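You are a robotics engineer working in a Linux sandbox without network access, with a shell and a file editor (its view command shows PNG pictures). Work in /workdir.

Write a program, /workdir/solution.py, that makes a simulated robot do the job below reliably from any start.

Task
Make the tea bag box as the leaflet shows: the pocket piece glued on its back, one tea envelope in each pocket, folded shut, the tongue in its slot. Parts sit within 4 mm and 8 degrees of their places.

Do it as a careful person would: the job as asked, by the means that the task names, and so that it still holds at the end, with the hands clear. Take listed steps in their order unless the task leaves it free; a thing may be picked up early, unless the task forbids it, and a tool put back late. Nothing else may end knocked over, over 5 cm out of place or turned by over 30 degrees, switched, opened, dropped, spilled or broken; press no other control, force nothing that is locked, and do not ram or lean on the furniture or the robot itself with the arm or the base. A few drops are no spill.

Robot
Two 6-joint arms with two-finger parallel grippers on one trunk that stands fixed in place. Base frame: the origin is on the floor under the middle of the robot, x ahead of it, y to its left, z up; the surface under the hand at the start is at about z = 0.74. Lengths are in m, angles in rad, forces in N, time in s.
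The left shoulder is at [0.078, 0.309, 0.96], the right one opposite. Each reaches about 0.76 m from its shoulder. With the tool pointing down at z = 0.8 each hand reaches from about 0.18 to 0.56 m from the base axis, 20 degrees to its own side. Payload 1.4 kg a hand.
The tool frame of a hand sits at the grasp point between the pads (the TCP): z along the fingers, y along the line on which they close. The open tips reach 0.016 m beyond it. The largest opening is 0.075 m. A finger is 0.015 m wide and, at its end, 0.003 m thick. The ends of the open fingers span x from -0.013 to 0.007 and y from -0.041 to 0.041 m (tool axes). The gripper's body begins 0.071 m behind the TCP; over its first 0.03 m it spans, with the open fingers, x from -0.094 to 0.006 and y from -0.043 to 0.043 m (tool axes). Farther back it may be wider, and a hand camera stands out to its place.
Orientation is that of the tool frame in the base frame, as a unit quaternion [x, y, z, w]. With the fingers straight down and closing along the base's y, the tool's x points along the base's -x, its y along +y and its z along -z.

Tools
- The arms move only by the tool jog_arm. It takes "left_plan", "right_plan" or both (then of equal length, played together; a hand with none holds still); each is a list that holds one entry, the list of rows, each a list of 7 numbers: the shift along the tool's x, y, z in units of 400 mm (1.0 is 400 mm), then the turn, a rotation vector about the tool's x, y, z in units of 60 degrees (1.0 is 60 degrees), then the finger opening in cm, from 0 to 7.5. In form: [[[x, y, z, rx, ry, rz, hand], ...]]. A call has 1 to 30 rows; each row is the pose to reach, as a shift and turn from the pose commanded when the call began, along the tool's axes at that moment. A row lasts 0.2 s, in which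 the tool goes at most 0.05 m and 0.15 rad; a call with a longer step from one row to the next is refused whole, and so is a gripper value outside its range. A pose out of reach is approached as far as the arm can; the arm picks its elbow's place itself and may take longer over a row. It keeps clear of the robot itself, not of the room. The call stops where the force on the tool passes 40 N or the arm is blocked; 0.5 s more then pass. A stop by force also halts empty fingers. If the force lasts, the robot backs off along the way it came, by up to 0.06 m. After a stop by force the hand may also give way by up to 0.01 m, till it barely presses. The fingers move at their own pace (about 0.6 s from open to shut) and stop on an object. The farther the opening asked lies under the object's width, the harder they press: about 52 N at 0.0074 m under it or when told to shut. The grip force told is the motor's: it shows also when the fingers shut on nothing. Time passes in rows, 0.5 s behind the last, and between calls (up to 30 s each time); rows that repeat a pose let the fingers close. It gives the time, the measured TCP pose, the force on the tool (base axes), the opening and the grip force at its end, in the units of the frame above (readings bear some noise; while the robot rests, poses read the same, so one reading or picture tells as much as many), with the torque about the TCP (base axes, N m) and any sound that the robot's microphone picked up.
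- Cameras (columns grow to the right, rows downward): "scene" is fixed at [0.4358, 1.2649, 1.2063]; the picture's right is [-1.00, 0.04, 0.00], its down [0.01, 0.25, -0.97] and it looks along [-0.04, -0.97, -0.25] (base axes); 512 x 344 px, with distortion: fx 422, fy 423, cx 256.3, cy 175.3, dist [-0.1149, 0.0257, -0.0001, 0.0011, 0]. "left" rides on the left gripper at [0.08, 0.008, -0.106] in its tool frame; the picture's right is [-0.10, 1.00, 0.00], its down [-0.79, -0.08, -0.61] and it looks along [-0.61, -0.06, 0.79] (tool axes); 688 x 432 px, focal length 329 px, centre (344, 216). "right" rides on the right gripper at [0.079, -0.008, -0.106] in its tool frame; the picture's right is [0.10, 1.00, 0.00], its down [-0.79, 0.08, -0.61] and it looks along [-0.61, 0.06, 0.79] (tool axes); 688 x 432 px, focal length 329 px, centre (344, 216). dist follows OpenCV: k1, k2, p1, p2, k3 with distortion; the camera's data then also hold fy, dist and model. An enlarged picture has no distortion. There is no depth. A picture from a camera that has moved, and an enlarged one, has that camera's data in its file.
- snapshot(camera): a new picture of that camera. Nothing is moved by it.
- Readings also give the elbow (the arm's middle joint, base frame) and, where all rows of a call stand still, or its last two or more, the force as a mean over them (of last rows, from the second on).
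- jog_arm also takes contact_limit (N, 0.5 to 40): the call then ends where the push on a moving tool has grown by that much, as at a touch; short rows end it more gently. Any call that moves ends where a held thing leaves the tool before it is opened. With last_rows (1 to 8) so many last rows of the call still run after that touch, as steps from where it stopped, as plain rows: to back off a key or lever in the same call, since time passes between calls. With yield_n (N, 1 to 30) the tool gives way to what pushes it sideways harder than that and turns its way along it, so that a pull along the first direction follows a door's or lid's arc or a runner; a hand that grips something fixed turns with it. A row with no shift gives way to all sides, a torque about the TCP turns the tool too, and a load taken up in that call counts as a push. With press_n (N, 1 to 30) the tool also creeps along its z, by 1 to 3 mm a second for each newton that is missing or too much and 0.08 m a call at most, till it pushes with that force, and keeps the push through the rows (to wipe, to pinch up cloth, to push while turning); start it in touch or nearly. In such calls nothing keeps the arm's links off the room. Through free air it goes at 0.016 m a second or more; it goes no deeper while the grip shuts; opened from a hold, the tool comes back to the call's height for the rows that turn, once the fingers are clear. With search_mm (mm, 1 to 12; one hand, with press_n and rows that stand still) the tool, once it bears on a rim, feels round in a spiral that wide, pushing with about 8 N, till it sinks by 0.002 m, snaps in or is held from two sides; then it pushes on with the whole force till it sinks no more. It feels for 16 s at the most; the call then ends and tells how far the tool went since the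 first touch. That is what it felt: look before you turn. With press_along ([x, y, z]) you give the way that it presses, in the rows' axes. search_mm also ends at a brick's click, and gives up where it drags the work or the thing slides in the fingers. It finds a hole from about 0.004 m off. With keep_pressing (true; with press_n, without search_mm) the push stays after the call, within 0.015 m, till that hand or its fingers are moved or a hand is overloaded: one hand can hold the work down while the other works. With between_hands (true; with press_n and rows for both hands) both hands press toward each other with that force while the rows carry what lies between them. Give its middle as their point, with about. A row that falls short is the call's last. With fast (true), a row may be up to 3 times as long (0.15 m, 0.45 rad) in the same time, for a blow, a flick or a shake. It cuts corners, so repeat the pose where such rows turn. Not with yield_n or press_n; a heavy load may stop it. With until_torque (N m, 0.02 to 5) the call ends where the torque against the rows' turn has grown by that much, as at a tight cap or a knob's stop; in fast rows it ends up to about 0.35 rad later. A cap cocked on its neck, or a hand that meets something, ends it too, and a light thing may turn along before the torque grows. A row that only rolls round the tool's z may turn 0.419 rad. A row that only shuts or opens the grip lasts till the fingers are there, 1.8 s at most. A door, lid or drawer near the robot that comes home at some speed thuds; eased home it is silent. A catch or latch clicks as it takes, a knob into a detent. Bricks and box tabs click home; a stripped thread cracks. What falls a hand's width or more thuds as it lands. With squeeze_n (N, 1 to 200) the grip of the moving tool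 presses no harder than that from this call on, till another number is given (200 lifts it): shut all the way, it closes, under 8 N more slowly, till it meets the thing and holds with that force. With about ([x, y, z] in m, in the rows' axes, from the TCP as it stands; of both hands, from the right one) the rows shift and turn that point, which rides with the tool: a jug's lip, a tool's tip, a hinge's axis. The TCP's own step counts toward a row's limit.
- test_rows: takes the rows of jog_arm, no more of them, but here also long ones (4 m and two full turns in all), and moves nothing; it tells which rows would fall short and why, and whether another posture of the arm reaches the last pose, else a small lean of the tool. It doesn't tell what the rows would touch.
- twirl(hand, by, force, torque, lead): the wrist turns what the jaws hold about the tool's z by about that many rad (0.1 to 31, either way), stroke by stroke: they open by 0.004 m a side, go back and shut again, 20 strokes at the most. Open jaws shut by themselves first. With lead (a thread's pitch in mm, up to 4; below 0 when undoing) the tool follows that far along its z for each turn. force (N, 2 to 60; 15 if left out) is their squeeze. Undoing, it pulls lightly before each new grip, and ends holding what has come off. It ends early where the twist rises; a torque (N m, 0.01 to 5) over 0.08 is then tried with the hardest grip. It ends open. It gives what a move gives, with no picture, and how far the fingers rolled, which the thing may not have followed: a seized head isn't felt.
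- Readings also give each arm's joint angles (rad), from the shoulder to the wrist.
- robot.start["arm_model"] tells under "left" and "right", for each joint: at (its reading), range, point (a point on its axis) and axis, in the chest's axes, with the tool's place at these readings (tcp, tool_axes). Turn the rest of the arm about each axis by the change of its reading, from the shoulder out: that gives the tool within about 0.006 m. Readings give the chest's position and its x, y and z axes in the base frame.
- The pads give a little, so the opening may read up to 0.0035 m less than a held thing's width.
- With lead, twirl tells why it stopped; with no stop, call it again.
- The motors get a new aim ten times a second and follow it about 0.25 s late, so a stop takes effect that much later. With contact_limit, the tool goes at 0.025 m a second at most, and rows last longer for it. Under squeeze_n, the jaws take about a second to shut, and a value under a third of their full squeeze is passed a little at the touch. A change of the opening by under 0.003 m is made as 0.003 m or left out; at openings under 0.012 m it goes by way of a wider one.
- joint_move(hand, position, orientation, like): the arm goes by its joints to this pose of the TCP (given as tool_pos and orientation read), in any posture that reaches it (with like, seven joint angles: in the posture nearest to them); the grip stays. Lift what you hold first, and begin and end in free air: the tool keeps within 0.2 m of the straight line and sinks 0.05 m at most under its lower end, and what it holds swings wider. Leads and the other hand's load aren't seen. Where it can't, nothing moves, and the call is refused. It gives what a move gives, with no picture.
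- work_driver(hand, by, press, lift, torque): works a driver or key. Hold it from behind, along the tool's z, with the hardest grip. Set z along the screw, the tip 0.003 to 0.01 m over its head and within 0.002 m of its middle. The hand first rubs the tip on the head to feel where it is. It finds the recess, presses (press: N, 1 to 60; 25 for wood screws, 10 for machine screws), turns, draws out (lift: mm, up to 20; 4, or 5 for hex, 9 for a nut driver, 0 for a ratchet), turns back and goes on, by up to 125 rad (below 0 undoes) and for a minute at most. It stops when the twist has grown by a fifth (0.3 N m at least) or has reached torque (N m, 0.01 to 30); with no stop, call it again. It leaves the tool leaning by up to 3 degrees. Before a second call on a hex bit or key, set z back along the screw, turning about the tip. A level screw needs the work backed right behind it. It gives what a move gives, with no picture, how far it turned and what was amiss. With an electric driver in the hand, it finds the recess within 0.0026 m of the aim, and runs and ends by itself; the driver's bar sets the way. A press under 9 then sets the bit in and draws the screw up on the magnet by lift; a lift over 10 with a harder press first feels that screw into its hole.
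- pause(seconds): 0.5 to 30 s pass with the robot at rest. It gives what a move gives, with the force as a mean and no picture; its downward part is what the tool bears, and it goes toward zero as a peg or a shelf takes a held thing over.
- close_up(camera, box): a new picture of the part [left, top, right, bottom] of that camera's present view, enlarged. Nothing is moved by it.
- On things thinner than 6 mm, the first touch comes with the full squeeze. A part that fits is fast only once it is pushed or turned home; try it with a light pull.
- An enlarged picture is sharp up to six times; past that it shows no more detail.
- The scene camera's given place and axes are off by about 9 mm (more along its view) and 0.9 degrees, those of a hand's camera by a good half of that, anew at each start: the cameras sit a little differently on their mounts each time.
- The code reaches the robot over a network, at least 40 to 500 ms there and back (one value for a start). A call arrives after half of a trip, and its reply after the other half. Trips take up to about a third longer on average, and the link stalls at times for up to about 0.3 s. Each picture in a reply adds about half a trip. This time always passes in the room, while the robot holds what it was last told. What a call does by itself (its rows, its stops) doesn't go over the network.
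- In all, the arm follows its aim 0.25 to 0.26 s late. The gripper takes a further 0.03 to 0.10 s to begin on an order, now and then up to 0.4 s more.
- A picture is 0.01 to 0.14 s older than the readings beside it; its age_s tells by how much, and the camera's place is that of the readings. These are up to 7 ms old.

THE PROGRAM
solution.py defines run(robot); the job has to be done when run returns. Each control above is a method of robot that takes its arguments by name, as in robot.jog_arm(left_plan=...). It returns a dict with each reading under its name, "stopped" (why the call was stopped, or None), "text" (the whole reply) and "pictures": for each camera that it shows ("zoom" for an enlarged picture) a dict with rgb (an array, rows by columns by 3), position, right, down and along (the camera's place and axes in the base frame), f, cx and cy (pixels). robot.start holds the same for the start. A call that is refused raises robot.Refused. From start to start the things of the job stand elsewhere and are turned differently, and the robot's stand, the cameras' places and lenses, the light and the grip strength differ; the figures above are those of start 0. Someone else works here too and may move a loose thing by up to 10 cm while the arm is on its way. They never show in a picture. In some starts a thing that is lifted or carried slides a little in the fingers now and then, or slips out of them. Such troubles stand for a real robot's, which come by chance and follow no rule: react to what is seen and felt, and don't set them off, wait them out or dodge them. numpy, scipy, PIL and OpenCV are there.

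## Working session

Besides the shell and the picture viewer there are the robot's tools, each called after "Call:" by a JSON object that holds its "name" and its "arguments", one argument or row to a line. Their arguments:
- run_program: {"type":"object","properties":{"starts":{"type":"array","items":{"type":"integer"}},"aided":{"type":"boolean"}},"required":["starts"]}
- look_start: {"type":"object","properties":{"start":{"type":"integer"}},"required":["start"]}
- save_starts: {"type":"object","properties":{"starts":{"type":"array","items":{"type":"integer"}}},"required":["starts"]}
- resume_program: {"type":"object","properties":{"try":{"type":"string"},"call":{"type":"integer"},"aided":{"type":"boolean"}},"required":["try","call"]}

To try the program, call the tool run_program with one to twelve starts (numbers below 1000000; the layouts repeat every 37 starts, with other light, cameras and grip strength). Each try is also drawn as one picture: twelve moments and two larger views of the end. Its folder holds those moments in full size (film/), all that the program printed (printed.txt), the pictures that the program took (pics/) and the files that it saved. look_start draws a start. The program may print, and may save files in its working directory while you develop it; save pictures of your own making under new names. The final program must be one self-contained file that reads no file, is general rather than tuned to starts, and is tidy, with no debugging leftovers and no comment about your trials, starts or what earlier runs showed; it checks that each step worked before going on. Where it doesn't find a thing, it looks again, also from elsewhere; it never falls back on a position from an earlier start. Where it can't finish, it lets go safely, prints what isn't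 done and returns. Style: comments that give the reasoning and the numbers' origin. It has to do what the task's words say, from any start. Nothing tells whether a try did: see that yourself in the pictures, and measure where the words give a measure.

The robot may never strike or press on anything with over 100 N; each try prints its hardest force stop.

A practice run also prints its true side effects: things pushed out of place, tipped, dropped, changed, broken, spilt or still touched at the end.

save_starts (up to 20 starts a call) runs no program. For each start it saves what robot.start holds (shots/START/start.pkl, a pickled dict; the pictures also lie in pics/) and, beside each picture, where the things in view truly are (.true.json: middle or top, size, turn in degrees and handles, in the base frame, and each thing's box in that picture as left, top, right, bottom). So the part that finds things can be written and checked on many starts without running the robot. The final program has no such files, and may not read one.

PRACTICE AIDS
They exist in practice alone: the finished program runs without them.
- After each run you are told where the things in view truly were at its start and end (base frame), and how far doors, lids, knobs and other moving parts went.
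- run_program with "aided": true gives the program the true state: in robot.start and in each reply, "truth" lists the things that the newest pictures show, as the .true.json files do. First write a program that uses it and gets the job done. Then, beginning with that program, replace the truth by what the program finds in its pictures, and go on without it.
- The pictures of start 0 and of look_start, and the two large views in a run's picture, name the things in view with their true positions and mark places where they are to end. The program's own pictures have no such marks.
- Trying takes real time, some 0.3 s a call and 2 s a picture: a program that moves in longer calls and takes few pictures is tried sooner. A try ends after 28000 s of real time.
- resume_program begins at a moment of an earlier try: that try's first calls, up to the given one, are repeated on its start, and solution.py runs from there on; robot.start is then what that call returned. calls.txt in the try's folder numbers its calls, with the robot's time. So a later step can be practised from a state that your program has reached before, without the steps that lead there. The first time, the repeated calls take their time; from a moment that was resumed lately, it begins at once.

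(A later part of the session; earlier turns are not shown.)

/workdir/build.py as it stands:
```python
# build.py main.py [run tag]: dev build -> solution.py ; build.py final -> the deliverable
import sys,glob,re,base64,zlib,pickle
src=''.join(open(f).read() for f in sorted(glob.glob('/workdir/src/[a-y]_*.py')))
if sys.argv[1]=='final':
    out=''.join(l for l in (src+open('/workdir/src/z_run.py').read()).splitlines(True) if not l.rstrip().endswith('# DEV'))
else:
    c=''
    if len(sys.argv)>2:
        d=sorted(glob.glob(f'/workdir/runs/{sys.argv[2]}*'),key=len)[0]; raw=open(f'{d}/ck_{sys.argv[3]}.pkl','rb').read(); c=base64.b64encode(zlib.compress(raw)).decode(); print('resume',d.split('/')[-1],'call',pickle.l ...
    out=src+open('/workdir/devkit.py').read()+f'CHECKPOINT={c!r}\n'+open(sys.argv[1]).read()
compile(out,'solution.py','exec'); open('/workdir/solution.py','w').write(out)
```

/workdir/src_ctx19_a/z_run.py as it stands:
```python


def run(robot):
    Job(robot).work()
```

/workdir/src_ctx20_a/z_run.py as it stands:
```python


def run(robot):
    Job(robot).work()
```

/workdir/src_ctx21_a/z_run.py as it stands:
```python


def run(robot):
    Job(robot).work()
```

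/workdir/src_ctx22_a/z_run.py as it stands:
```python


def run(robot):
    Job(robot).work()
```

```bash
cd /workdir; cat src/h_glue.py
```

```text
# ------------------------------------------------------------------------------------------------
# Steps 1 and 2 of the leaflet: the pocket piece is glued on the back panel.
# ------------------------------------------------------------------------------------------------
# Across the pleats from above, with the camera at either end.
TOP_GRIPS = [Pose(vec(12, 0, 22), pointing(yaw, pitch)) for pitch in (0, 15, -15, 28) for yaw in (0, 180)]
# The same for placing the piece: leaning so, the camera sees the blank's far end between the fingers.
PLACING_GRIPS = [Pose(vec(11, 0, 23), pointing(yaw, pitch)) for pitch in (12, 19) for yaw in (0, 180)]
# Glue goes on in rows of dots (9 mm wide), well inside the piece's plate: v of two rows and of spare ones, and u of the dots.
ROWS, DOTS = (-18, 18, 0, -28, 28, -9, 9), range(-25, 26, 10)
OPEN_TIME = 280     # s; the glue dries in about 300 (measured), without changing its look


def upright_grip(pitch):
    """Across the standing piece's pleats. Its plate is wider than the open hand, so the fingers'
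    slanting edge (47 degrees off their line) has to pass it, by 6 mm."""
    u = max(0.7 * pitch - 29.5, -19.5)
    return grip_at(HEEL, vec(u, 0, max(11, 6 + (u + 44.5) * np.tan(np.radians(47 - pitch)))), 180, pitch - 90)


class Gluer(Hands):
    def __init__(self, robot):
        super().__init__(robot)
        self.rows = list(ROWS)      # those that are still bare
        self.dabbed = {}            # the others, with the time at which each was made

    def placing_grips(self, blank, least=0.1):
        """The grips with which the left hand can set the piece on the blank, if that has this pose, and still can
        if the piece turns by 7 degrees between the pads."""
        eases = [(self.room.ease(self.left, [(blank @ g @ hinged(TIP, a)).shifted(Z * h) for a in (-7, 7) for h in (0.005, 0.03)]
                                 + [blank @ g @ back(0.04)], ("box", "table"), 0.075), g) for g in PLACING_GRIPS]
        return [g for ease, g in eases if ease > 0.3] or [g for ease, g in eases if ease > least]

    def fetch_blank(self):
        """If the blank is out of the left hand's easy reach or may be under the leaflet's foot, the shut fingertips drag it
        nearer. They press on its middle (u = 25) unless there is glue, and go 12 mm farther, since the arm gives by that much."""
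        footprint = dotted(BLANK.points)

        def tips(pose, u, arm):
            point = pose @ vec(u, 0, 0)
            return grip_at(HEEL, point, heading(point - arm.chain.base), 20)

        for attempt in range(5):
            blank, bare = self.where["box"], len(self.rows) == len(ROWS)
            clear = attempt > 1 or not bare or self.clear_of(blank @ footprint, ("box",)) > -0.008
            if clear and self.placing_grips(blank, 0.3 if bare and attempt < 4 else 0.1):
                return
            shifts = sorted((vec(x, y, 0) for x in range(-160, 161, 20) for y in range(-160, 161, 20) if x or y), key=np.linalg.norm)
            options = [(d + 0.012 * unit(d), u, arm) for d in shifts
                       if self.clear_of(blank.shifted(d) @ footprint, ("box",)) > 0.005 and self.placing_grips(blank.shifted(d - 0.01 * unit(d)), 0.3)
                       for u in (25, 65, -66, 115)[not bare:] for arm in self.arms.values()]
            shift, u, arm = first_good(options, lambda o: self.room.ease(o[2], [
                tips(blank.shifted(d), *o[1:]).shifted(Z * h) for d in (0, o[0]) for h in (0, 0.05)], ("box", "table"), 0.0), "fetch the blank")
            self.park(self.room.other(arm))
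            arm.opening = 0
            self.room.travel(arm, tips(blank, u, arm).shifted(Z * 0.05))
            if self.sight(self.look(arm), "box") < 0.01:
                arm.creep(tips(blank, u, arm).shifted(Z * 0.004), step=0.015)
                arm.press(5, 0.012)
                for share in np.linspace(0, 1, int(np.linalg.norm(shift) / 0.01) + 2)[1:]:
                    arm.go(tips(blank.shifted(shift * share), u, arm).shifted(Z * (arm.goal @ HEEL - blank.p)[2]))
                    arm.press(5, 0.004)
                self.put("box", blank.shifted((arm.pose @ HEEL - blank @ vec(u, 0, 0)) * (1, 1, 0)))
                arm.go(arm.goal.shifted(Z * 0.05))
                self.sight(self.close_look(arm, "box"), "box")
            self.park(arm)
        raise Trouble("the blank cannot be brought within reach")

    def lay_piece(self):
        """The piece stands on its end: it is laid on its back, so that it can be taken from above."""
        self.fetch_blank()
        self.lay_ready("piece", (0.32, 0.2), self.left, self.placing_grips(self.where["box"]),
                       [upright_grip(pitch) for pitch in (45, 40, 35, 30, 25, 20, 16, 12, 8, 4, 0, -4)], TOP_GRIPS)

    def take_bottle(self):
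        self.find_bottle()
        arm, bottle = self.left, self.where["bottle"]
        ahead = heading(bottle.p - arm.chain.base) - bottle.yaw
        grip = self.approach(arm, "bottle", [Pose(vec(0, 0, 82), pointing(ahead + yaw, pitch))
                                             for yaw in (0, -20, 20, -40) for pitch in (30, 38, 22, 45)], 0.04)
        arm.creep(self.where["bottle"] @ grip, step=0.015)
        arm.settle(0.001)
        # The bottle is round: its frame is turned so that -x faces the camera.
        self.where["bottle"] = Pose(self.where["bottle"].p, about(Z, heading(arm.pose.R[:, 1]) - 90))
        self.put("hole", self.where["bottle"])
        self.close_on(arm, "bottle")
        taken = arm.pose
        arm.creep(arm.goal.shifted(Z * 0.05), step=0.012)
        self.look_past("bottle", "hole")
        # The way back is the way out, so that the errors of the arm and of the camera cancel.
        self.bottle_home, self.hole_seen = taken @ self.held["bottle"][1], self.where["hole"].p

    def white(self, view, points):
        """The share of these points of the blank at which glue shows."""
        return sample(cv2.dilate(view.mask("white"), np.ones((3, 3), np.uint8)), view.pixels(self.where["box"] @ np.array(points)), 0).mean()

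    def wet_rows(self, ahead=90):
        """The rows that will still be wet so many seconds from now; placing the piece takes about 90."""
        return [v for v, time in self.dabbed.items() if self.left.time + ahead - time < OPEN_TIME]

    def check_rows(self):
        """Strike out the rows in which less than 4 dots show."""
        view = self.close_look(self.left, "box")
        self.sight(view, "box")
        for v in self.wet_rows():
            dots = np.array([self.white(view, [vec(u + a, v + b, 1) for a in (-2, 0, 2) for b in (-2, 0, 2)]) for u in DOTS])
            note("  dots", v, dots)  # DEV
            if np.sum(dots > 0.4) < 4:
                del self.dabbed[v]

    def glue(self):
        """See to it that there are two wet rows, as long as there is room for more, and that the bottle is back."""
        def wanted():
            return len(self.wet_rows()) < 2 and self.rows

        while wanted() or "bottle" in self.held:
            if "bottle" not in self.held:
                self.take_bottle()
            while wanted():
                self.dab_row()
            self.return_bottle()
            self.check_rows()
        if not self.wet_rows():
            raise Trouble("there is no wet glue on the blank")

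    def dab_row(self):
        """The glue flows where the nozzle is within 4 mm of the card. A nozzle that slides on the card may stick the
        blank to the table, so each dot is dabbed on from above. For the first one the nozzle comes down by
        steps until a drop shows, and for the others it goes just below that height."""
        arm, v = self.left, self.rows[0]

        def tip():
            return self.where["box"].inv() @ (arm.pose @ self.held["bottle"][1]).p

        def nozzle(u, w):
            return self.tool_for("bottle", Pose(self.where["box"] @ vec(u, v, w), about(Z, ahead)))

        ahead = heading(self.where["box"].p - arm.chain.base)
        for _ in range(4):
            self.room.travel(arm, nozzle(DOTS[0], 40))
            if self.look_past("bottle", "box") < 0.01:
                break
        arm.creep(nozzle(DOTS[0], 10), step=0.015)
        arm.settle(0.001)
        del self.rows[0]
        heights = [10]
        for w in np.arange(7.5, -5, -1.2):
            arm.creep(nozzle(DOTS[0], w))
            view = self.look(arm)
            heights.append(tip()[2] / MM)
            drop = self.white(view, [tip() * (1, 1, 0) + vec(a, b, 0) for a in range(-5, 6) for b in range(-5, 6)])
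            note("  drop", w, heights[-1], drop, arm.force)  # DEV
            if drop > 0.3:
                break
        else:
            raise Trouble("no glue flows")
        w = min(heights[-1] - 0.5, np.mean(heights[-2:]) - 1.4)
        for last, u in zip(DOTS, DOTS[1:]):
            arm.go(nozzle(last, w + 10), nozzle(u, w + 10), nozzle(u, w), step=0.006)
            for _ in range(4):
                if tip()[2] / MM < w + 0.3:
                    break
                arm.go(arm.goal.shifted(Z * -0.001))
            note("  dab", w, tip() / MM, arm.force)  # DEV
        arm.go(nozzle(DOTS[-1], 20))
        self.dabbed[v] = arm.time

    def return_bottle(self):
        """The cap has 1.3 mm of play in the hole. Where it bears on the rim, 10 mm higher than at home,
        places round about are tried."""
        arm = self.left

        def home():
            moved = (self.where["hole"].p - self.hole_seen) * (1, 1, 0)
            raised = max(0, self.hole_seen[2] - self.bottle_home.p[2])      # it may have slid as it was lifted
            return self.bottle_home.shifted(moved * (np.linalg.norm(moved) > 0.004) + Z * raised)

        for _ in range(5):
            self.room.travel(arm, self.tool_for("bottle", home().shifted(Z * 0.045)))
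            arm.settle()
            if self.look_past("bottle", "hole") < 0.003:
                break
        for offset in [np.zeros(3)] + [about(Z, a) @ vec(r, 0, 0) for r in (2, 4) for a in (0, 180, 90, 270, 45, 225, 135, 315)]:
            arm.creep(self.tool_for("bottle", home().shifted(offset + Z * 0.013)), step=0.008)
            arm.settle()
            arm.press(2, 0.02)
            short = (arm.pose @ self.held["bottle"][1]).p - home().p
            note("  home", offset / MM, short / MM, arm.force)  # DEV
            if short[2] < 0.0045:
                break
            arm.go(arm.goal.shifted(Z * 0.008), step=0.008)
            self.check_held("bottle")
        else:
            raise Trouble("the bottle does not go into its holder")
        self.put("hole", None)
        self.let_go("bottle", self.stance("bottle", arm.pose @ self.held["bottle"][1])[1])
        self.sight(self.look(arm), "bottle")

    def hover(self, name, other, place, stages):
        """Bring a held thing down over its place, place(), by stages (height, tolerance). At each it is
        moved until a picture shows it that near."""
        arm, points = self.arms[self.held[name][0]], self.whole(name)
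        self.room.travel(arm, self.tool_for(name, place().shifted(Z * stages[0][0])))
        for height, within in stages:
            for k in range(6):
                arm.creep(self.tool_for(name, place().shifted(Z * height)), step=0.015)
                arm.settle(within / 3)
                self.look_past(name, other)
                miss = arm.pose @ self.held[name][1] @ points - place().shifted(Z * height) @ points
                note("  hover", height, np.linalg.norm(miss[:, :2], axis=1).mean() / MM, miss.mean(0) / MM)  # DEV
                if np.linalg.norm(miss[:, :2], axis=1).mean() < within * (1 + k / 4):
                    break
            else:
                raise Trouble(f"the {name} cannot be brought to its place")

    def gauge_piece(self):
        """Measure the held piece closely, by the end of its plate that shows against the bare table."""
        arm, view = self.left, self.look(self.left)
        self.check_held("piece", view)
        held, camera = self.held["piece"][1], arm.mount()
        end = 44.5 * np.sign((held.inv() @ camera.p)[0])
        zoom = self.enlarge(view, held @ np.array([vec(end, -39, 0), vec(end, 39, 0), vec(end / 3, 0, 0)]), camera)
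        x, shares = fit([(v, shape, "card", lambda x, shape=shape: (held.nudged(x) @ shape.points, camera))
                         for v, shape in ((view, PIECE), (zoom, PLATE))], [0.002] * 3 + [0.02] * 3, ROUGH[1:])
        note("  gauge", shares, x[:3] / MM, np.degrees(x[3:]))  # DEV
        if shares.min() < 0.3:
            raise Trouble("the piece is not to be made out in the hand")
        self.held["piece"] = (arm.hand, held.nudged(x))

    def gauge_blank(self, view):
        """The same for the blank under the piece. Its creases do not show, so its far end is measured."""
        box = self.where["box"]
        far = (TONGUE_END, -95) if (box.inv() @ view.camera.p)[0] > 0 else (140, FRONT_END)
        zoom = self.enlarge(view, box @ np.array([vec(u, v, 0) for u in far for v in (-40, 40)]))
        views = [self.past(v, "piece") for v in (view, zoom)]
        box = locate(views[:1], BLANK, "card", box, UNMOVED)[0]
        box, share = locate(views, BLANK, "card", box, [0.003] * 3 + [0.015] * 3, ROUGH[1:])
        note("  blank", share, box.minus(self.where["box"])[:3] @ box.R / MM)  # DEV
        if share < 0.6:
            raise Trouble("the blank is not to be made out")
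        self.put("box", box)

    def over_blank(self):
        """The tool's pose with the piece 25 mm above its place. If the camera is at the mouths' end, it is drawn
        back, since the pockets would hide the blank's far end."""
        behind = (self.held["piece"][1].inv() @ self.left.mount().p)[0] < 0
        return first_good([self.tool_for("piece", self.where["box"] @ Pose(vec(-u * behind, 0, 25))) for u in (24, 12, 0)],
                          lambda p: 3 * self.room.ease(self.left, [p], ("box", "table")), "hold the piece over the blank")

    def post_watch(self):
        """Set the right hand's camera to look across the blank, as nearly square to it as the arms allow."""
        arm, box = self.right, self.where["box"]
        beside = np.concatenate([self.left.bulk()] + [balls for h in (0, 0.04) for balls in self.left.balls(
            self.left.joints_for(self.tool_for("piece", box.shifted(Z * h))))]) + vec(0, 0, 0, 35)
        options = [(skew, facing(box @ vec(15, 0, 15), pointing(box.yaw + side + skew, pitch, roll), distance))
                   for skew in (0, 12, -12, 24, -24, 36, -36, 48, -48, 60, -60) for side in (90, -90)
                   for pitch in (33, 24, 42) for distance in (0.3, 0.35, 0.4) for roll in (0, 25, -25)]
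        # Swung inward by more than 1 rad, the arm has to pass close by the robot's body.
        poses = [pose for _, pose in sorted(options, key=lambda o: abs(o[0]) + 40 * max(0, arm.chain.inverse(o[1])[0][0] - 1))]
        for _ in range(4):
            tried = first_good(poses, lambda p: self.room.ease(arm, [p], beside=beside) / 1.5, "watch the piece")
            with contextlib.suppress(Trouble):
                return self.room.travel(arm, tried)
            poses = [pose for pose in poses if np.linalg.norm(pose.p - tried.p) > 0.06]
        raise Trouble("the right hand cannot get to where it sees the piece")

    def gauge_across(self, piece):
        """The piece's pose on the blank, put right by the right hand's camera, which has both in one picture. It
        shows the very ways in which the piece can slide between the pads: along the blank, up, and tilting."""
        def placed(u, w, tilt, roll=0.0):
            return piece.nudged(np.array((u, 0, w, roll, tilt, 0)))

        view, box = self.look(self.right), self.where["box"]
        box, camera = locate([view.without(PIECE, box @ piece @ PIECE.points)], FACE, "face", box, [0.005] * 3 + [0.02] * 3)[0], view.camera
        rough = fit([(view.without(BLANK, box @ BLANK.points), PIECE, "card", lambda x: (box @ placed(*x) @ PIECE.points, camera))],
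                    (0.005, 0.005, 0.1), ROUGH)[0]
        piece = placed(*rough)
        ends = [self.enlarge(view, box @ FACE.points[part]) for part in (FACE.points[:, 0] < -0.1, FACE.points[:, 0] > 0.16)]
        close = self.enlarge(view, box @ piece @ PIECE.points)
        box, flat = locate([v.without(PIECE, box @ piece @ PIECE.points) for v in (view, close, *ends)],
                           FACE, "face", box, [0.003] * 3 + [0.02] * 3, ROUGH[2:])
        # The piece hangs 0.35 mm farther from this camera than the other one has it (measured).
        farther = box @ Pose(vec(0, -0.35 * np.sign((box.inv() @ camera.p)[1]), 0))
        x, sharpness = match_piece(close, close.without(BLANK, box @ BLANK.points), lambda x: farther @ placed(*x) @ PIECE.points,
                                   np.array((0.004, 0.004, 0.07, 0.025)))
        note("  across", flat, sharpness, piece.p / MM, rough[:2] / MM, np.degrees(rough[2]), x[:2] / MM, np.degrees(x[2:]), "cam", box.inv() @ view.camera.p / MM)  # DEV
        if flat < 0.6 or sharpness < 0.28:
            raise Trouble("the piece is not to be made out from the side")
        return placed(*x[:3])

    def gauge_both(self):
        """The left hand's camera tells how the blank lies crosswise, and the right one's all the rest."""
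        arm = self.left
        if not arm.gripping:
            raise Trouble("the piece has slipped out")
        self.gauge_blank(self.look(arm))
        tool = self.where["box"].inv() @ arm.pose
        self.held["piece"] = (arm.hand, tool.inv() @ self.gauge_across(tool @ self.held["piece"][1]))

    def line_up(self):
        """The plate is only 3 mm shorter than the back panel, and if it lies 1 mm off along the blank, its edge
        keeps a wing from folding. The arm cannot be set that closely, so it comes down again and again
        until it happens to stop right."""
        arm, corners = self.left, PLATE.points[:4]

        def miss():
            return (self.where["box"].inv() @ arm.pose @ self.held["piece"][1] @ corners - corners) / MM

        for k in range(30):
            if np.linalg.norm(miss().mean(0)[:2]) > 8:
                arm.creep(self.tool_for("piece", self.where["box"].shifted(Z * 0.017)), step=0.015)
            arm.alight(self.tool_for("piece", self.where["box"].shifted(Z * 0.007)))
            within = 0.25 + 0.015 * k
            if k % 5 == 4 or np.abs(miss()[:, 0]).max() < within + 0.2:
                self.gauge_both()
                note("  line up", k, miss()[:, 0], miss().mean(0), miss()[:, 2])  # DEV
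                if np.all(np.abs(miss() - (0, 0, 6.5)) < (within, 1.5, 2.5)):
                    return
        raise Trouble("the piece cannot be brought to its place")

    def place_piece(self):
        arm = self.left
        if "bottle" in self.held:
            self.glue()
        self.lay_piece()
        self.glue()
        self.take(arm, "piece", self.placing_grips(self.where["box"]))
        aside = first_good([arm.goal.shifted(Z * h) for h in (0.06, 0.04, 0.02)],       # above its own shadow
                           lambda p: self.room.ease(arm, [p]), "raise the piece")
        arm.go(aside, step=0.01)
        self.gauge_piece()
        for _ in range(4):
            self.room.travel(arm, self.over_blank())
            if self.sight(self.past(self.look(arm), "piece"), "box") < 0.01:
                break
        self.post_watch()
        self.gauge_both()
        self.line_up()
        if not self.wet_rows(30):
            raise Trouble("the glue has dried")
        # The glue takes hold within seconds of the first touch, however the piece stands then: so the
        # piece is not pushed into it but let go from these few mm, and falls flat.
        aimed = self.where["box"].inv() @ arm.pose @ self.held["piece"][1]; side = (self.held["piece"][1].inv() @ arm.mount().p)[0]  # DEV
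        self.let_go("piece", None, 0.04)
        self.glued = True
        self.put("box", self.stance("box", self.where["box"])[1])
        with contextlib.suppress(Trouble): note("PIECE OFFSET aimed", aimed.p / MM, "camera end", side, "dropped", self.gauge_across(Pose(aimed.p * Y, about(Z, aimed.yaw))))  # DEV
```

```bash
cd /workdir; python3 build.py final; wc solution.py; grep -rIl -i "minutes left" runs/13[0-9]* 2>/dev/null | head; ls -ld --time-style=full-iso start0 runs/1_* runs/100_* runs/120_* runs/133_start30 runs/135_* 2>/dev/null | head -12
```

```text
  2541  17910 140959 solution.py
drwxr-xr-x 4 agent agent 4096 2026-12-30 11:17:32.749206670 +0000 runs/100_start18
drwxr-xr-x 4 agent agent 4096 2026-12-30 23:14:30.779021099 +0000 runs/120_start87
drwxr-xr-x 4 agent agent 4096 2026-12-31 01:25:20.439352184 +0000 runs/133_start30
drwxr-xr-x 4 agent agent 4096 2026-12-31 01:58:17.023435553 +0000 runs/135_start116
drwxr-xr-x 4 agent agent 4096 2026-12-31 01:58:48.235436870 +0000 runs/135_start28
drwxr-xr-x 4 agent agent 4096 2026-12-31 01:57:48.751434361 +0000 runs/135_start33
drwxr-xr-x 3 agent agent 4096 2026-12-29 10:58:26.311430117 +0000 start0
```

```bash
cd /workdir; cat src/k_fold.py
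```

```text
# ------------------------------------------------------------------------------------------------
# Steps 6 to 9: folding. The box lies across the robot, and each hand works on the wing on its own
# side with the tips of its shut fingers, leaning outward so that the two hands keep apart.
# ------------------------------------------------------------------------------------------------
ASIDE = Pose(vec(-11, 0, 0))        # the fingers keep to the far half of the tongue, so that the near half is seen
SPRUNG = 54         # degrees; where a crease comes to rest after it has been folded square
STRIP = -38         # u of the bare strip of the piece's plate, where a fingertip holds the box down


def leaning(box, point, lean):
    """The tool's pose with TIP at a point of the box's frame, the fingers' ends along the creases,
    the camera toward the robot and the hand leaning toward +u."""
    R = about(Y, lean) @ pointing(-90 * np.sign(box.R[1, 0]))
    return box @ Pose(point - R @ TIP, R)


def resting(box, u, w, lean):
    """The same with the lower edge of the fingers' ends at u and w."""
    return leaning(box, vec(u, 0, w) - about(Y, lean) @ vec(3 * np.sign(lean), 0, 0), lean)


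def pushing(box, angles, crease, distance, lean, gap=0.0):
    """The same with the fingers' ends (6 mm thick together) on the outside of the front or the flap,
    at a distance from its crease. While the panel is less steep than the fingers' flank (which
    tapers by 14 degrees), its far edge lies on the flank instead."""
    (u, way), end = CREASES[crease], FRONT_END if crease == FRONT else CREASES[TONGUE][0]
    R = about(Y, -way * max(angles[crease - 1] + angles[crease], 104 - abs(lean)))
    offset = vec(u + way * distance - end, 0, -gap - 3 * abs(R[:, 2] @ about(Y, lean)[:, 0]))
    return leaning(box, panel_frames(angles)[crease + 1] @ vec(end, 0, -CARD) + R @ offset, lean)


def between(*stations, step=10):
    """Angles on the way through these, at most step degrees apart."""
    way = [np.array(stations[0], float)]
    for station in stations[1:]:
        way += list(np.linspace(way[-1], station, int(np.abs(way[-1] - station).max() / step) + 2)[1:])
    return way


class Folder(Filler):
    def folding_hands(self, box):
        """The hand on the front's side and the one on the top's."""
        return (self.left, self.right) if box.R[1, 0] > 0 else (self.right, self.left)

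    def fold_ease(self, box):
        front, top = self.folding_hands(box)
        poses = {front: ((202, 25, 45), (160, 15, 45), (100, 95, 45), (75, 60, 45), (28, 38, 48)),
                 top: ((-160, 55, -50), (-116, 10, -50), (-116, 10, 25), (-104, 2, 22), (-100, 45, 22), (STRIP, 0, -35),
                       (-50, 70, -45), (-25, 50, -26), (-20, 38, 3), (-60, 75, 0))}
        # The more the elbow is stretched, the more the joints' friction makes the hand jerk up and down.
        elbow = top.chain.inverse(leaning(box, vec(-20, 0, 38), 3))[0][2]
        return min(1.5 * elbow - 0.15, *(self.room.ease(
            arm, [leaning(box, vec(u, 0, w), lean) for u, w, lean in poses[arm]], ("box", "table"), 0.0) for arm in poses))

    def seat_envelopes(self):
        """Tipped steeply over its bottom crease, the box lets the envelopes slide home. Their tails are then at u = -24.5, so
        none of their colours may show on the bare strip behind that. One whose tail has dropped wedges itself
        between ledge and roof, so a second time the box is stood nearly on end."""
        places = self.places(self.fold_ease, [(55, 125), (-125, -55)]) + self.places()
        pose, _, steepest = self.take_box_to([[p, tipped(p, BOTTOM, 30), tipped(p, BOTTOM, degrees)]
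                                              for degrees in ((57,) if self.angles[BOTTOM] < 15 else (76, 72, 68)) for p in places])
        self.tip_box(pose, BOTTOM, np.degrees(np.arccos(steepest.R[2, 2])))
        self.set_down(pose)
        view = self.place_for_folding()
        for name, (_, floor) in zip(ORDER, LEDGES):
            shares = [sample(view.mask(name), view.pixels(self.where["box"] @ np.array([vec(u, v, floor + 2.5) for v in range(-20, 21, 2)])), 0).mean() for u in range(-22, -36, -2)]; note("  tail", name, np.array(shares), tr("box", "envelope"))  # DEV
            behind = self.where["box"] @ np.array([vec(-31, v, floor + 2.5) for v in range(-20, 21, 2)])
            if sample(view.mask(name), view.pixels(behind), 0).mean() > 0.4:
                raise Trouble(f"the {name} envelope has not slid home")

    def place_for_folding(self):
        """See to it that the box lies well for both hands, and take a picture of it from over the strip. Once the
        front has been folded it stands over the piece, by which the box would be carried."""
        if self.angles[FRONT] < 25 and self.fold_ease(self.where["box"]) < 0.7:
            folding = self.places(self.fold_ease, [(55, 125), (-125, -55)])
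            if not folding or self.fold_ease(self.where["box"]) < 0.5 * self.fold_ease(folding[0]):
                self.set_down(self.take_box_to([[p] for p in folding])[0])
        arm, holder = self.folding_hands(self.where["box"])
        holder.opening = arm.opening = 0
        self.park(arm)
        self.room.travel(holder, leaning(self.where["box"], vec(STRIP - 10, 0, 75), -35))
        view = self.look(holder)
        self.sight(view, "box")
        self.measure_creases(view, (5, 5, 1, 1, 1))     # little of the top wing shows from here
        return view

    def find_folded(self, arm):
        """After trouble in folding, each wing may be anywhere between raised and folded, so the fit is begun from
        several states of either. False if the box is not where it was."""
        view = self.close_look(arm, "box")
        for wing in (BOTTOM, TOP, BOTTOM):
            guesses = [np.r_[self.angles[:wing], pair, self.angles[wing + 2:]] for pair in ((20, 2), (50, 8), (50, 50), (90, 90))]
            pose, angles, share = max((locate_box([view], self.where["box"], guess, (0.01, 0.01, 0.001, 0.005, 0.005, 0.1), (10, 10, 10, 10, 2))
                                       for guess in guesses), key=lambda entry: entry[2])
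            note("  folded", share, pose, angles, tr(*HING))  # DEV
            if share > 0.6:
                self.angles = angles
                self.put("box", pose)
        return share > 0.7

    def hold_down(self, arm, u, w, lean, force):
        """Set the shut fingertips on a level part of the box and press."""
        pose = resting(self.where["box"], u, w, lean)
        arm.creep(pose.shifted(Z * 0.004), step=0.012)
        arm.settle()
        if not arm.press(force, 0.012):
            raise Trouble("the fingertips have not met the box")
        note("  holding", arm.hand, (arm.pose.p - pose.p) @ self.where["box"].R / MM, arm.force)  # DEV

    def sweep(self, arm, crease, *stations):
        """Push a wing through these stations: the angles of its two creases, the fingertips' distance
        from the outer one, and the hand's lean. A wing that has been folded before starts further on."""
        least = (*stations[0][:2], -np.inf, -np.inf)
        for *pair, distance, lean in between(*np.maximum(stations, least)):
            angles = self.angles.copy()
            angles[crease - 1:crease + 1] = pair
            arm.creep(pushing(self.where["box"], angles, crease, distance, lean), step=0.012)
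            if DEBUG: self.robot.snapshot(camera=arm.hand); note(np.array(pair), distance, tr(*HING), arm.force)  # DEV

    def fold_front(self):
        """One hand holds the box down. The other comes under the front and pushes the bottom up until
        it meets the piece; it slides down the upright front, folds that over and stays on it. The fingers' edge would
        catch in the slot, 60 mm from the crease, so they are below that by the time their tips touch."""
        arm, holder = self.folding_hands(self.where["box"])
        if self.angles[TOP] > 25:       # the wing stands over the strip: it is pushed aside from within
            holder.creep(*(leaning(self.where["box"], vec(u, 0, w), lean) for u, w, lean in ((-25, 80, -30), (-25, 42, -30), (STRIP, 38, -35))), step=0.012)
            self.angles[TOP] = min(self.angles[TOP], 36)
        self.hold_down(holder, STRIP, 0.8, -35, 3)
        self.measure_creases(self.look(holder), 1)
        box, (bottom, front) = self.where["box"], self.angles[:2]
        distance = 52 if front < 25 else 20
        # A low wing rides up the fingers' flank; their tips are well under it, and 8 mm over the table at 12 degrees.
        first, early = (70, min(5, bottom - 12)) if bottom + front < 45 else (distance, 12)
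        start = pushing(box, self.angles - early * np.eye(5)[BOTTOM], FRONT, first, 45)
        self.room.travel(arm, start.shifted(box.R @ vec(42, 0, 10)))
        arm.creep(start, step=0.02)
        self.sweep(arm, FRONT, (bottom - early, front, first, 45), (max(bottom, 48), 5, distance, 45), (90, 8, distance, 45),
                   (90, 12, 20, 45), (90, 58, 20, 45), (90, 78, 20, 48))
        self.hold_down(arm, 28, 38, 48, 4)
        self.angles[:2] = 90, 90
        holder.go(holder.goal @ back(0.07), step=0.01)
        self.measure_creases(self.look(holder), (6, 6, 2, 2, 1))
        if self.angles[BOTTOM] < 83:
            raise Trouble("the bottom has not come up square")

    def fork(self, lean, gap, top=None):
        """The fingers on either side of the tongue, their ends short of its crease by gap; with top, the
        wing is taken to have that angle."""
        angles = self.angles if top is None else (0, 0, top, 0, 0)
        crease = panel_frames(angles)[FLAP + 1] @ vec(CREASES[TONGUE][0], 0, -CARD / 2)
        return leaning(self.where["box"], crease, lean) @ back(gap * MM)

    def measure_wing(self, arm):
        """From the inner side the tongue stands out against the table. It is small, so it is measured
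        in a close-up, starting from several angles."""
        arm.opening = 2
        arm.go(self.fork(15, 45), step=0.015)
        view, box = self.look(arm), self.where["box"]
        zoom = self.enlarge(view, box @ panel_frames(self.angles)[FLAP + 1] @ np.array([vec(-118, v, 0) for v in (-19, 19)]))
        fits = [locate_box([view, zoom], box, np.r_[self.angles[:TONGUE], guess], UNMOVED, (1, 1, 4, 2, 15)) for guess in (5, 50, 90)]
        box, angles, share = max(fits, key=lambda entry: entry[2])
        note("  wing", *[x for f in fits for x in (np.round(f[1][2:]), f[2])], tr(*HING))  # DEV
        if share < 0.5:
            raise Trouble("the tongue is not to be made out")
        self.angles = np.minimum(angles, 100)       # beyond that the tongue is lost against the flap
        self.put("box", box)

    def crease_tongue(self, arm):
        """It is taken between the fingertips and turned up; then the outer finger wipes it over and presses
        it down to about 160 degrees, from where it springs back to a right angle."""
        def wipe(u, w, lean):
            """The outer finger's inner edge at w, and at u from the crease of the flat flap."""
            return leaning(self.where["box"], vec(CREASES[TONGUE][0] + u, 0, w) + about(Y, lean) @ vec(6, 0, 0), lean)

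        def st(tag): note(tag, tr(*HING), arm.force, ((self.where["box"].inv() @ arm.pose @ TIP) / MM + (116, 0, 0)))  # DEV
        lean = max(-50, self.angles[TOP:].sum() - 90)
        arm.opening = 1.6
        arm.go(self.fork(lean, 40), step=0.015)
        arm.creep(self.fork(lean, 14), step=0.015)
        arm.settle()
        self.measure_creases(self.look(arm), 2)
        arm.creep(self.fork(lean, 1.5), step=0.005)
        arm.fingers(0.3, squeeze_n=200)
        arm.creep(self.fork(22, 1.5), step=0.02)
        # The inner finger feels for the flap on the table, and then keeps just clear of it.
        arm.fingers(1.2)
        arm.creep(wipe(-3.5, 8, 15))
        arm.settle()
        if not arm.press(2, 0.012):
            raise Trouble("the fingertips have not met the flap")
        w = 2 + (self.where["box"].inv() @ arm.pose @ TIP - about(Y, 15) @ vec(6, 0, 0))[2] / MM
        if DEBUG: self.robot.snapshot(camera=arm.hand); st(w)  # DEV
        arm.trim = np.zeros(6)
        arm.creep(wipe(-2, w, 15), wipe(5.5, w, 15), step=0.003)
        arm.settle()
        if DEBUG: self.robot.snapshot(camera=arm.hand); st("over")  # DEV
        arm.creep(wipe(5.5, w, 6), step=0.006)
        arm.settle()
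        arm.press(4, 0.008)
        if DEBUG: self.robot.snapshot(camera=arm.hand); st("pressed")  # DEV
        arm.trim = np.zeros(6)
        arm.go(wipe(-4, w + 4, 10), wipe(-6, 25, 12), step=0.005)
        self.angles[TOP:] = 5, 0, 90

    def raise_wing(self, arm):
        """By the tongue, so far that it stays at about 13 degrees. The crease's friction keeps the tongue on
        the side it came from, so it is turned to a right angle again as the wing goes back."""
        arm.creep(self.fork(8, 16), step=0.015)
        arm.settle()
        arm.creep(self.fork(8, 2.5))
        arm.fingers(0, squeeze_n=8)
        arm.creep(self.fork(13, 2.5, 15), self.fork(22, 2.5, 38), self.fork(18, 2.5, 15), step=0.01)
        arm.fingers(1.6)
        arm.go(self.fork(18, 15, 15), step=0.008)
        self.angles[TOP:TONGUE] = 13, 1

    def bend_tongue(self):
        """The tongue goes into its slot only if it stays at about a right angle, and the wing has to
        stand so high that a finger gets under it."""
        arm = self.folding_hands(self.where["box"])[1]
        for k in range(9):
            self.measure_wing(arm)
            bent = self.angles[TONGUE] > (85 if k < 6 else 78)
            if bent and self.angles[TOP] > 9:
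                return
            with contextlib.suppress(Trouble):      # the tongue may slip out of the fingers
                (self.raise_wing if bent else self.crease_tongue)(arm)
        raise Trouble("the tongue does not stay bent")

    def sight_slot(self, view, spread):
        slot = self.slot
        sights = [(view, shape, colour, lambda x, shape=shape, camera=view.camera: (slot.nudged(x) @ shape.points, camera))
                  for shape, colour in ((SLIT, "dark"), (OVAL, "white"))]
        x, shares = fit(sights, spread, ROUGH)
        note("  slot", shares, x[:3] @ slot.R / MM, np.degrees(x[5]))  # DEV
        if shares.max() < 0.5:
            raise Trouble("the slot is not to be made out")
        self.slot = slot.nudged(x)

    def feel_front(self):
        box = self.where["box"]
        arm = self.folding_hands(box)[1]
        self.slot = Pose(box @ vec(-15.5, 0, 37.5), about(Z, box.yaw))
        arm.opening = 0
        arm.go(leaning(box, vec(-60, 0, 75), 0), step=0.015)
        arm.creep(resting(self.slot, -12, 12, 0), step=0.03)
        self.sight_slot(self.look(arm), (0.01, 0.01, 0.002, 1e-4, 1e-4, 0.03))
        arm.creep(resting(self.slot, -12, 3, 0))
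        arm.settle()
        if not arm.press(2, 0.012):
            raise Trouble("the fingertips have not met the box")
        note("  front at", self.slot.inv() @ arm.pose @ TIP / MM, arm.force)  # DEV
        self.slot = self.slot.shifted(Z * (arm.pose @ TIP - self.slot.p)[2])
        arm.go(resting(self.slot, -12, 15, 0))

    def fold_top(self):
        box = self.where["box"]
        holder, arm = self.folding_hands(box)
        arm.opening = 0
        arm.go(leaning(box, vec(-50, 0, 85), -10), leaning(box, vec(-140, 0, 50), -45), step=0.015)
        self.measure_creases(self.look(arm), (1, 1, 5, 5, 2))
        box, (top, flap) = self.where["box"], self.angles[TOP:TONGUE]
        start = pushing(box, self.angles, FLAP, 21.5, -45)
        start = start.shifted(Z * max(0, TABLE + 0.003 - (start @ TIP)[2]))
        arm.creep(start.shifted(box.R @ vec(-15, 0, 0)), step=0.012)
        arm.settle()
        arm.creep(start)
        self.sweep(arm, FLAP, (top + 5, flap + 1, 21.5, -45), (30, 5, 21.5, -45), (90, 6, 21.5, -45), (93, 15, 21.5, -45), (92, 60, 21.5, -26))

    def slot_gap(self, view):
        """How much of the slot's width (mm) shows black ahead of the tongue."""
        bare = copy.copy(view)
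        bare.hidden = view.hidden.copy()
        bare.hide(self.slot @ (np.array([(u, v, w) for u in (-9, 7) for v in (-14, 14) for w in (1, 4)]) * MM))
        self.sight_slot(bare, (0.003, 0.003, 0.0002, 1e-4, 1e-4, 0.01))
        side, across = np.sign((self.slot.inv() @ view.camera.p)[1]), np.arange(-3, 5, 0.1)
        grid = self.slot @ (np.array([[(u, side * v, 0) for u in across] for v in np.arange(2, 16, 0.5)]) * MM)
        zoom = self.enlarge(view, grid.reshape(-1, 3))
        red = sample(cv2.GaussianBlur(zoom.rgb[..., 0].astype(np.float32), (0, 0), 1.5), zoom.pixels(grid), 255)
        black, profile = np.percentile(red, 1), red[:10].mean(0)
        note("   profile", black, np.round(profile[::4]))  # DEV
        return 0.1 * np.sum(profile < black + 0.3 * (np.median(profile[across > 3]) - black))

    def flap_edge(self, view, w):
        """The u (mm) of the tongue's root, by the flap's print. The fingers press at w, 19 mm from the flap's crease."""
        guess = Pose(vec(-3, 0, 1.5 * w - 1.2), turn(Y * (2.5 - w) / 19))
        pose, share = locate([view], PRINT, "white", self.slot @ guess, (0.004, 0.001, 0.002, 0.01, 0.1, 0.02))
        return (self.slot.inv() @ pose.p)[0] / MM if share > 0.5 else 0.0

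    def tuck(self):
        """With the fingers 14 mm apart, the rear one presses the flap down and carries it along by friction, and
        the front one is hooked over the tongue. The tongue leaves 2.5 mm of the slot's width free: what shows
        of that tells where its tip is. False if it does not find the slot."""
        arm = self.folding_hands(self.slot)[1]

        def hook(u, w, lean=3):
            """The rear finger's inner edge at u and w."""
            return leaning(self.slot, vec(u, 0, w) + about(Y, lean) @ vec(7, 0, 0), lean) @ ASIDE

        def step(u, w):
            """Returns the u and w that the finger has got to, the gap and the u of the tongue's root."""
            arm.creep(hook(u, w), step=0.004)
            arm.settle(0.001, 2)
            view = self.look(arm)
            gap, at = self.slot_gap(view), (self.slot.inv() @ arm.pose @ TIP - about(Y, 3) @ vec(7, 0, 0)) / MM
            note("  tuck", u, w, at, "gap", gap, "root", self.flap_edge(view, at[2]), tr(*HING), arm.force)  # DEV
            return at[0], at[2], gap, self.flap_edge(view, at[2])

        def set_upright(at, root):
            """With its root so far back, the tongue has been opened by the near rim. The far rim shuts it again if the
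            flap is carried on before it is down. Too much does no harm, since the tongue springs back to square."""
            farthest = at - root + 4
            for _ in range(5):
                if root > 0.4 or at > farthest or arm.clicks > clicks:
                    break
                at, _, _, root = step(at + np.clip(1.4 - root, 1.5, 3.5), 5.3)
            return at

        def find_slot():
            """The tip is lined up at w = 9, just above the front. At 5.4 it is 2 mm deep in the slot, or it bears on
            the near rim and drops in as it is moved on. From the far rim it is lifted, since dragging it back would
            open the tongue. Returns the finger's u at which the tongue's root is over the slot."""
            u = -12.0
            for _ in range(12):
                at, w, gap, root = step(u, 9)
                if 0.25 < gap < 2.5:
                    u = at + gap - (0.3 if root > -3 else 1)        # a tongue that slants forward needs more room
                    for widest in (2.3, 2.3, 3, 3, 3):
                        at, w, gap, root = step(u, 5.4)
                        if arm.clicks > clicks or w < 6.1 and 0.25 < gap < widest:
                            return at + np.clip(-1 - root, 0, 3) if root > -2.2 else set_upright(at, root)
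                        if gap < 0.25:
                            break
                        u = at + gap - 1
                    arm.trim = np.zeros(6)
                    arm.creep(hook(at, 10))
                u = at + (gap - 1.2 if gap > 0.25 else -1.8)
                if u > 2:       # the finger would run off the flap
                    break

        # The flap is pushed as far as it goes at first, so it is kept high: the tip would drag on the far rim.
        arm.opening, clicks = 1.4, arm.clicks
        arm.creep(hook(-11, 11.5, -26), hook(-10, 11, -12), hook(-10.5, 11, 0), hook(-12, 10.5), step=0.004)
        u = find_slot()
        # The flap is taken down, and forward until the tongue stands upright, but no farther than to the click.
        for du, w in () if u is None else ((0, 5.2), (0.5, 4.4), (1, 3.4), (2.5, 3.4), (4, 3.2), (5.5, 3), (7, 3)):
            if arm.clicks > clicks:
                break
            arm.creep(hook(u + du, w))
            if 1: self.robot.snapshot(camera=arm.hand); note("  home", du, w, self.slot.inv() @ arm.pose @ TIP / MM, tr(*HING))  # DEV
        if u is not None:
            arm.press(4 if arm.clicks > clicks else 10, 0.006)
        arm.go(arm.goal.shifted(Z * 0.04), step=0.005)
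        return u is not None

    def is_shut(self, arm):
        """Whether the flap stays down over the slot's edge, by its white print."""
        view = self.look(arm)
        share = max(locate([view], PRINT, "white", self.slot @ Pose(vec(u, 0, 1.5)), (0.004, 0.004, 0.001, 0.01, 0.01, 0.04))[1]
                    for u in (-12, -6, 0, 6, 12))       # the light box follows the fingers a little as they let go
        note("  shut", 0.0, share, arm.clicks, tr(*HING))  # DEV
        return share > 0.5

    def shut(self):
        if min(self.angles[:TONGUE]) > 80:      # the creases spring back unless the tongue holds them
            return
        self.place_for_folding()
        holder, arm = self.folding_hands(self.where["box"])
        self.fold_front()
        ck(self, "front")  # DEV
        self.bend_tongue()
        ck(self, "bent")  # DEV
        self.feel_front()
        for _ in range(3):
            self.fold_top()
            ck(self, "over")  # DEV
            if self.tuck() and self.is_shut(arm):
                self.angles = SHUT.copy()
                self.put("box", self.where["box"])
                holder.go(holder.goal.shifted(Z * 0.012), holder.goal.shifted(Z * 0.012) @ back(0.06), step=0.006)
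                if self.is_shut(arm):
                    return
                break
            self.angles[TOP:TONGUE] = SPRUNG
        raise Trouble("the tongue has not caught in its slot")
```

```bash
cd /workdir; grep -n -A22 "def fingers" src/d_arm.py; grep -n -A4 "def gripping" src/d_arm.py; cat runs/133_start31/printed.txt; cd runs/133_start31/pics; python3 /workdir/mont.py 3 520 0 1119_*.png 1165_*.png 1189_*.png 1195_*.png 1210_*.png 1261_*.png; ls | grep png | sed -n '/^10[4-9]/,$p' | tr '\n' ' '
```

```text
192:    def fingers(self, cm, **options):
193-        """Set the opening and wait until the fingers have stopped."""
194-        self.opening = cm
195-        for _ in range(8):
196-            before = self.width
197-            self.play([self.command] * 2, **options)
198-            if abs(self.width - before) < 0.0003 if self.squeeze > 1.5 else abs(self.width - cm / 100) < 0.0012:
199-                break
200-
201-    def rest(self):
202-        """The arm creeps on for a second or so after a move: wait until it stands."""
203-        for _ in range(6):
204-            before = self.q
205-            self.note(self.robot.pause(seconds=0.5))
206-            if np.abs(self.q - before).max() < 0.002:
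207-                break
208-
209-    def look(self):
210-        """A picture; it is older than its readings, so the arm has to be at rest."""
211-        self.rest()
212-        return View(self, self.robot.snapshot(camera=self.hand)["pictures"][self.hand])
73:    def gripping(self):
74-        return self.squeeze > 1.5 and self.width > 0.002
75-
76-    def joints_for(self, pose):
77-        """The readings at which the tool truly has this pose."""
Trying to fold the box shut: the slot is not to be made out.
Trying to fold the box shut: the box is not to be seen.
Trying to fold the box shut: the box is not to be made out.
Trying to fold the box shut: the right hand cannot reach ([395.3  39.4 841.8] mm, [-11.3 179.3  -7. ] deg).
Trying to fold the box shut: the right hand cannot reach ([396.3  26.9 845.1] mm, [-10.5 178.4 -14.4] deg).
Not done: fold the box shut.
1048_right.png 1049_zoom.png 1059_right.png 105_left.png 108_left.png 1108_right.png 1109_zoom.png 1119_right.png 113_left.png 1165_right.png 1166_zoom.png 116_left.png 1189_right.png 1190_zoom.png 1195_right.png 1210_right.png 121_left.png 1261_right.png 126_left.png 1275_right.png 1279_left.png 1282_right.png 1285_left.png 1288_right.png 1292_left.png 1297_right.png 129_left.png 1301_left.png 1304_right.png 1307_left.png 1310_right.png 1314_left.png 1325_left.png 1329_left.png 1333_right.png 1337_left.png 133_left.png 1340_right.png 1343_left.png 1346_right.png 1349_left.png 1352_right.png 1356_left.png 1359_right.png 1363_left.png 1366_left.png 1372_left.png 137_right.png 1392_left.png 1401_left.png 1404_left.png 1407_right.png 1410_left.png 1413_right.png 1418_left.png 141_right.png 1421_right.png 1425_right.png 1431_right.png 1452_right.png 145_left.png 1487_right.png 1501_right.png 1508_right.png 1536_right.png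 153_left.png 1571_right.png 161_left.png 177_left.png 182_left.png 187_left.png 190_left.png 200_left.png 214_left.png 217_left.png 224_left.png 228_left.png 239_left.png 245_left.png 248_left.png 251_left.png 273_left.png 295_left.png 299_left.png 304_left.png 309_left.png 321_left.png 322_zoom.png 327_left.png 330_left.png 331_zoom.png 334_right.png 335_zoom.png 336_zoom.png 337_zoom.png 346_left.png 347_zoom.png 349_right.png 350_zoom.png 351_zoom.png 352_zoom.png 356_left.png 357_zoom.png 359_right.png 360_zoom.png 361_zoom.png 362_zoom.png 370_right.png 380_right.png 393_right.png 396_right.png 407_right.png 411_right.png 417_right.png 424_right.png 437_right.png 443_right.png 448_right.png 458_right.png 479_right.png 489_right.png 500_right.png 503_right.png 519_right.png 526_right.png 535_right.png 544_right.png 556_right.png 561_right.png 565_right.png 575_right.png 596_right.png 606_right.png 614_right.png 627_right.png 633_right.png 641_right.png 649_right.png 659_right.png 664_right.png 669_right.png 677_right.png 693_right.png 702_right.png 712_right.png 717_right.png 730_right.png 737_left.png 745_left.png 757_left.png 766_left.png 771_right.png 775_right.png 793_right.png 842_right.png 845_right.png 846_zoom.png 855_right.png 869_right.png 870_zoom.png 881_right.png 932_right.png 933_zoom.png 943_right.png 993_right.png 994_zoom.png 999_right.png 
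```

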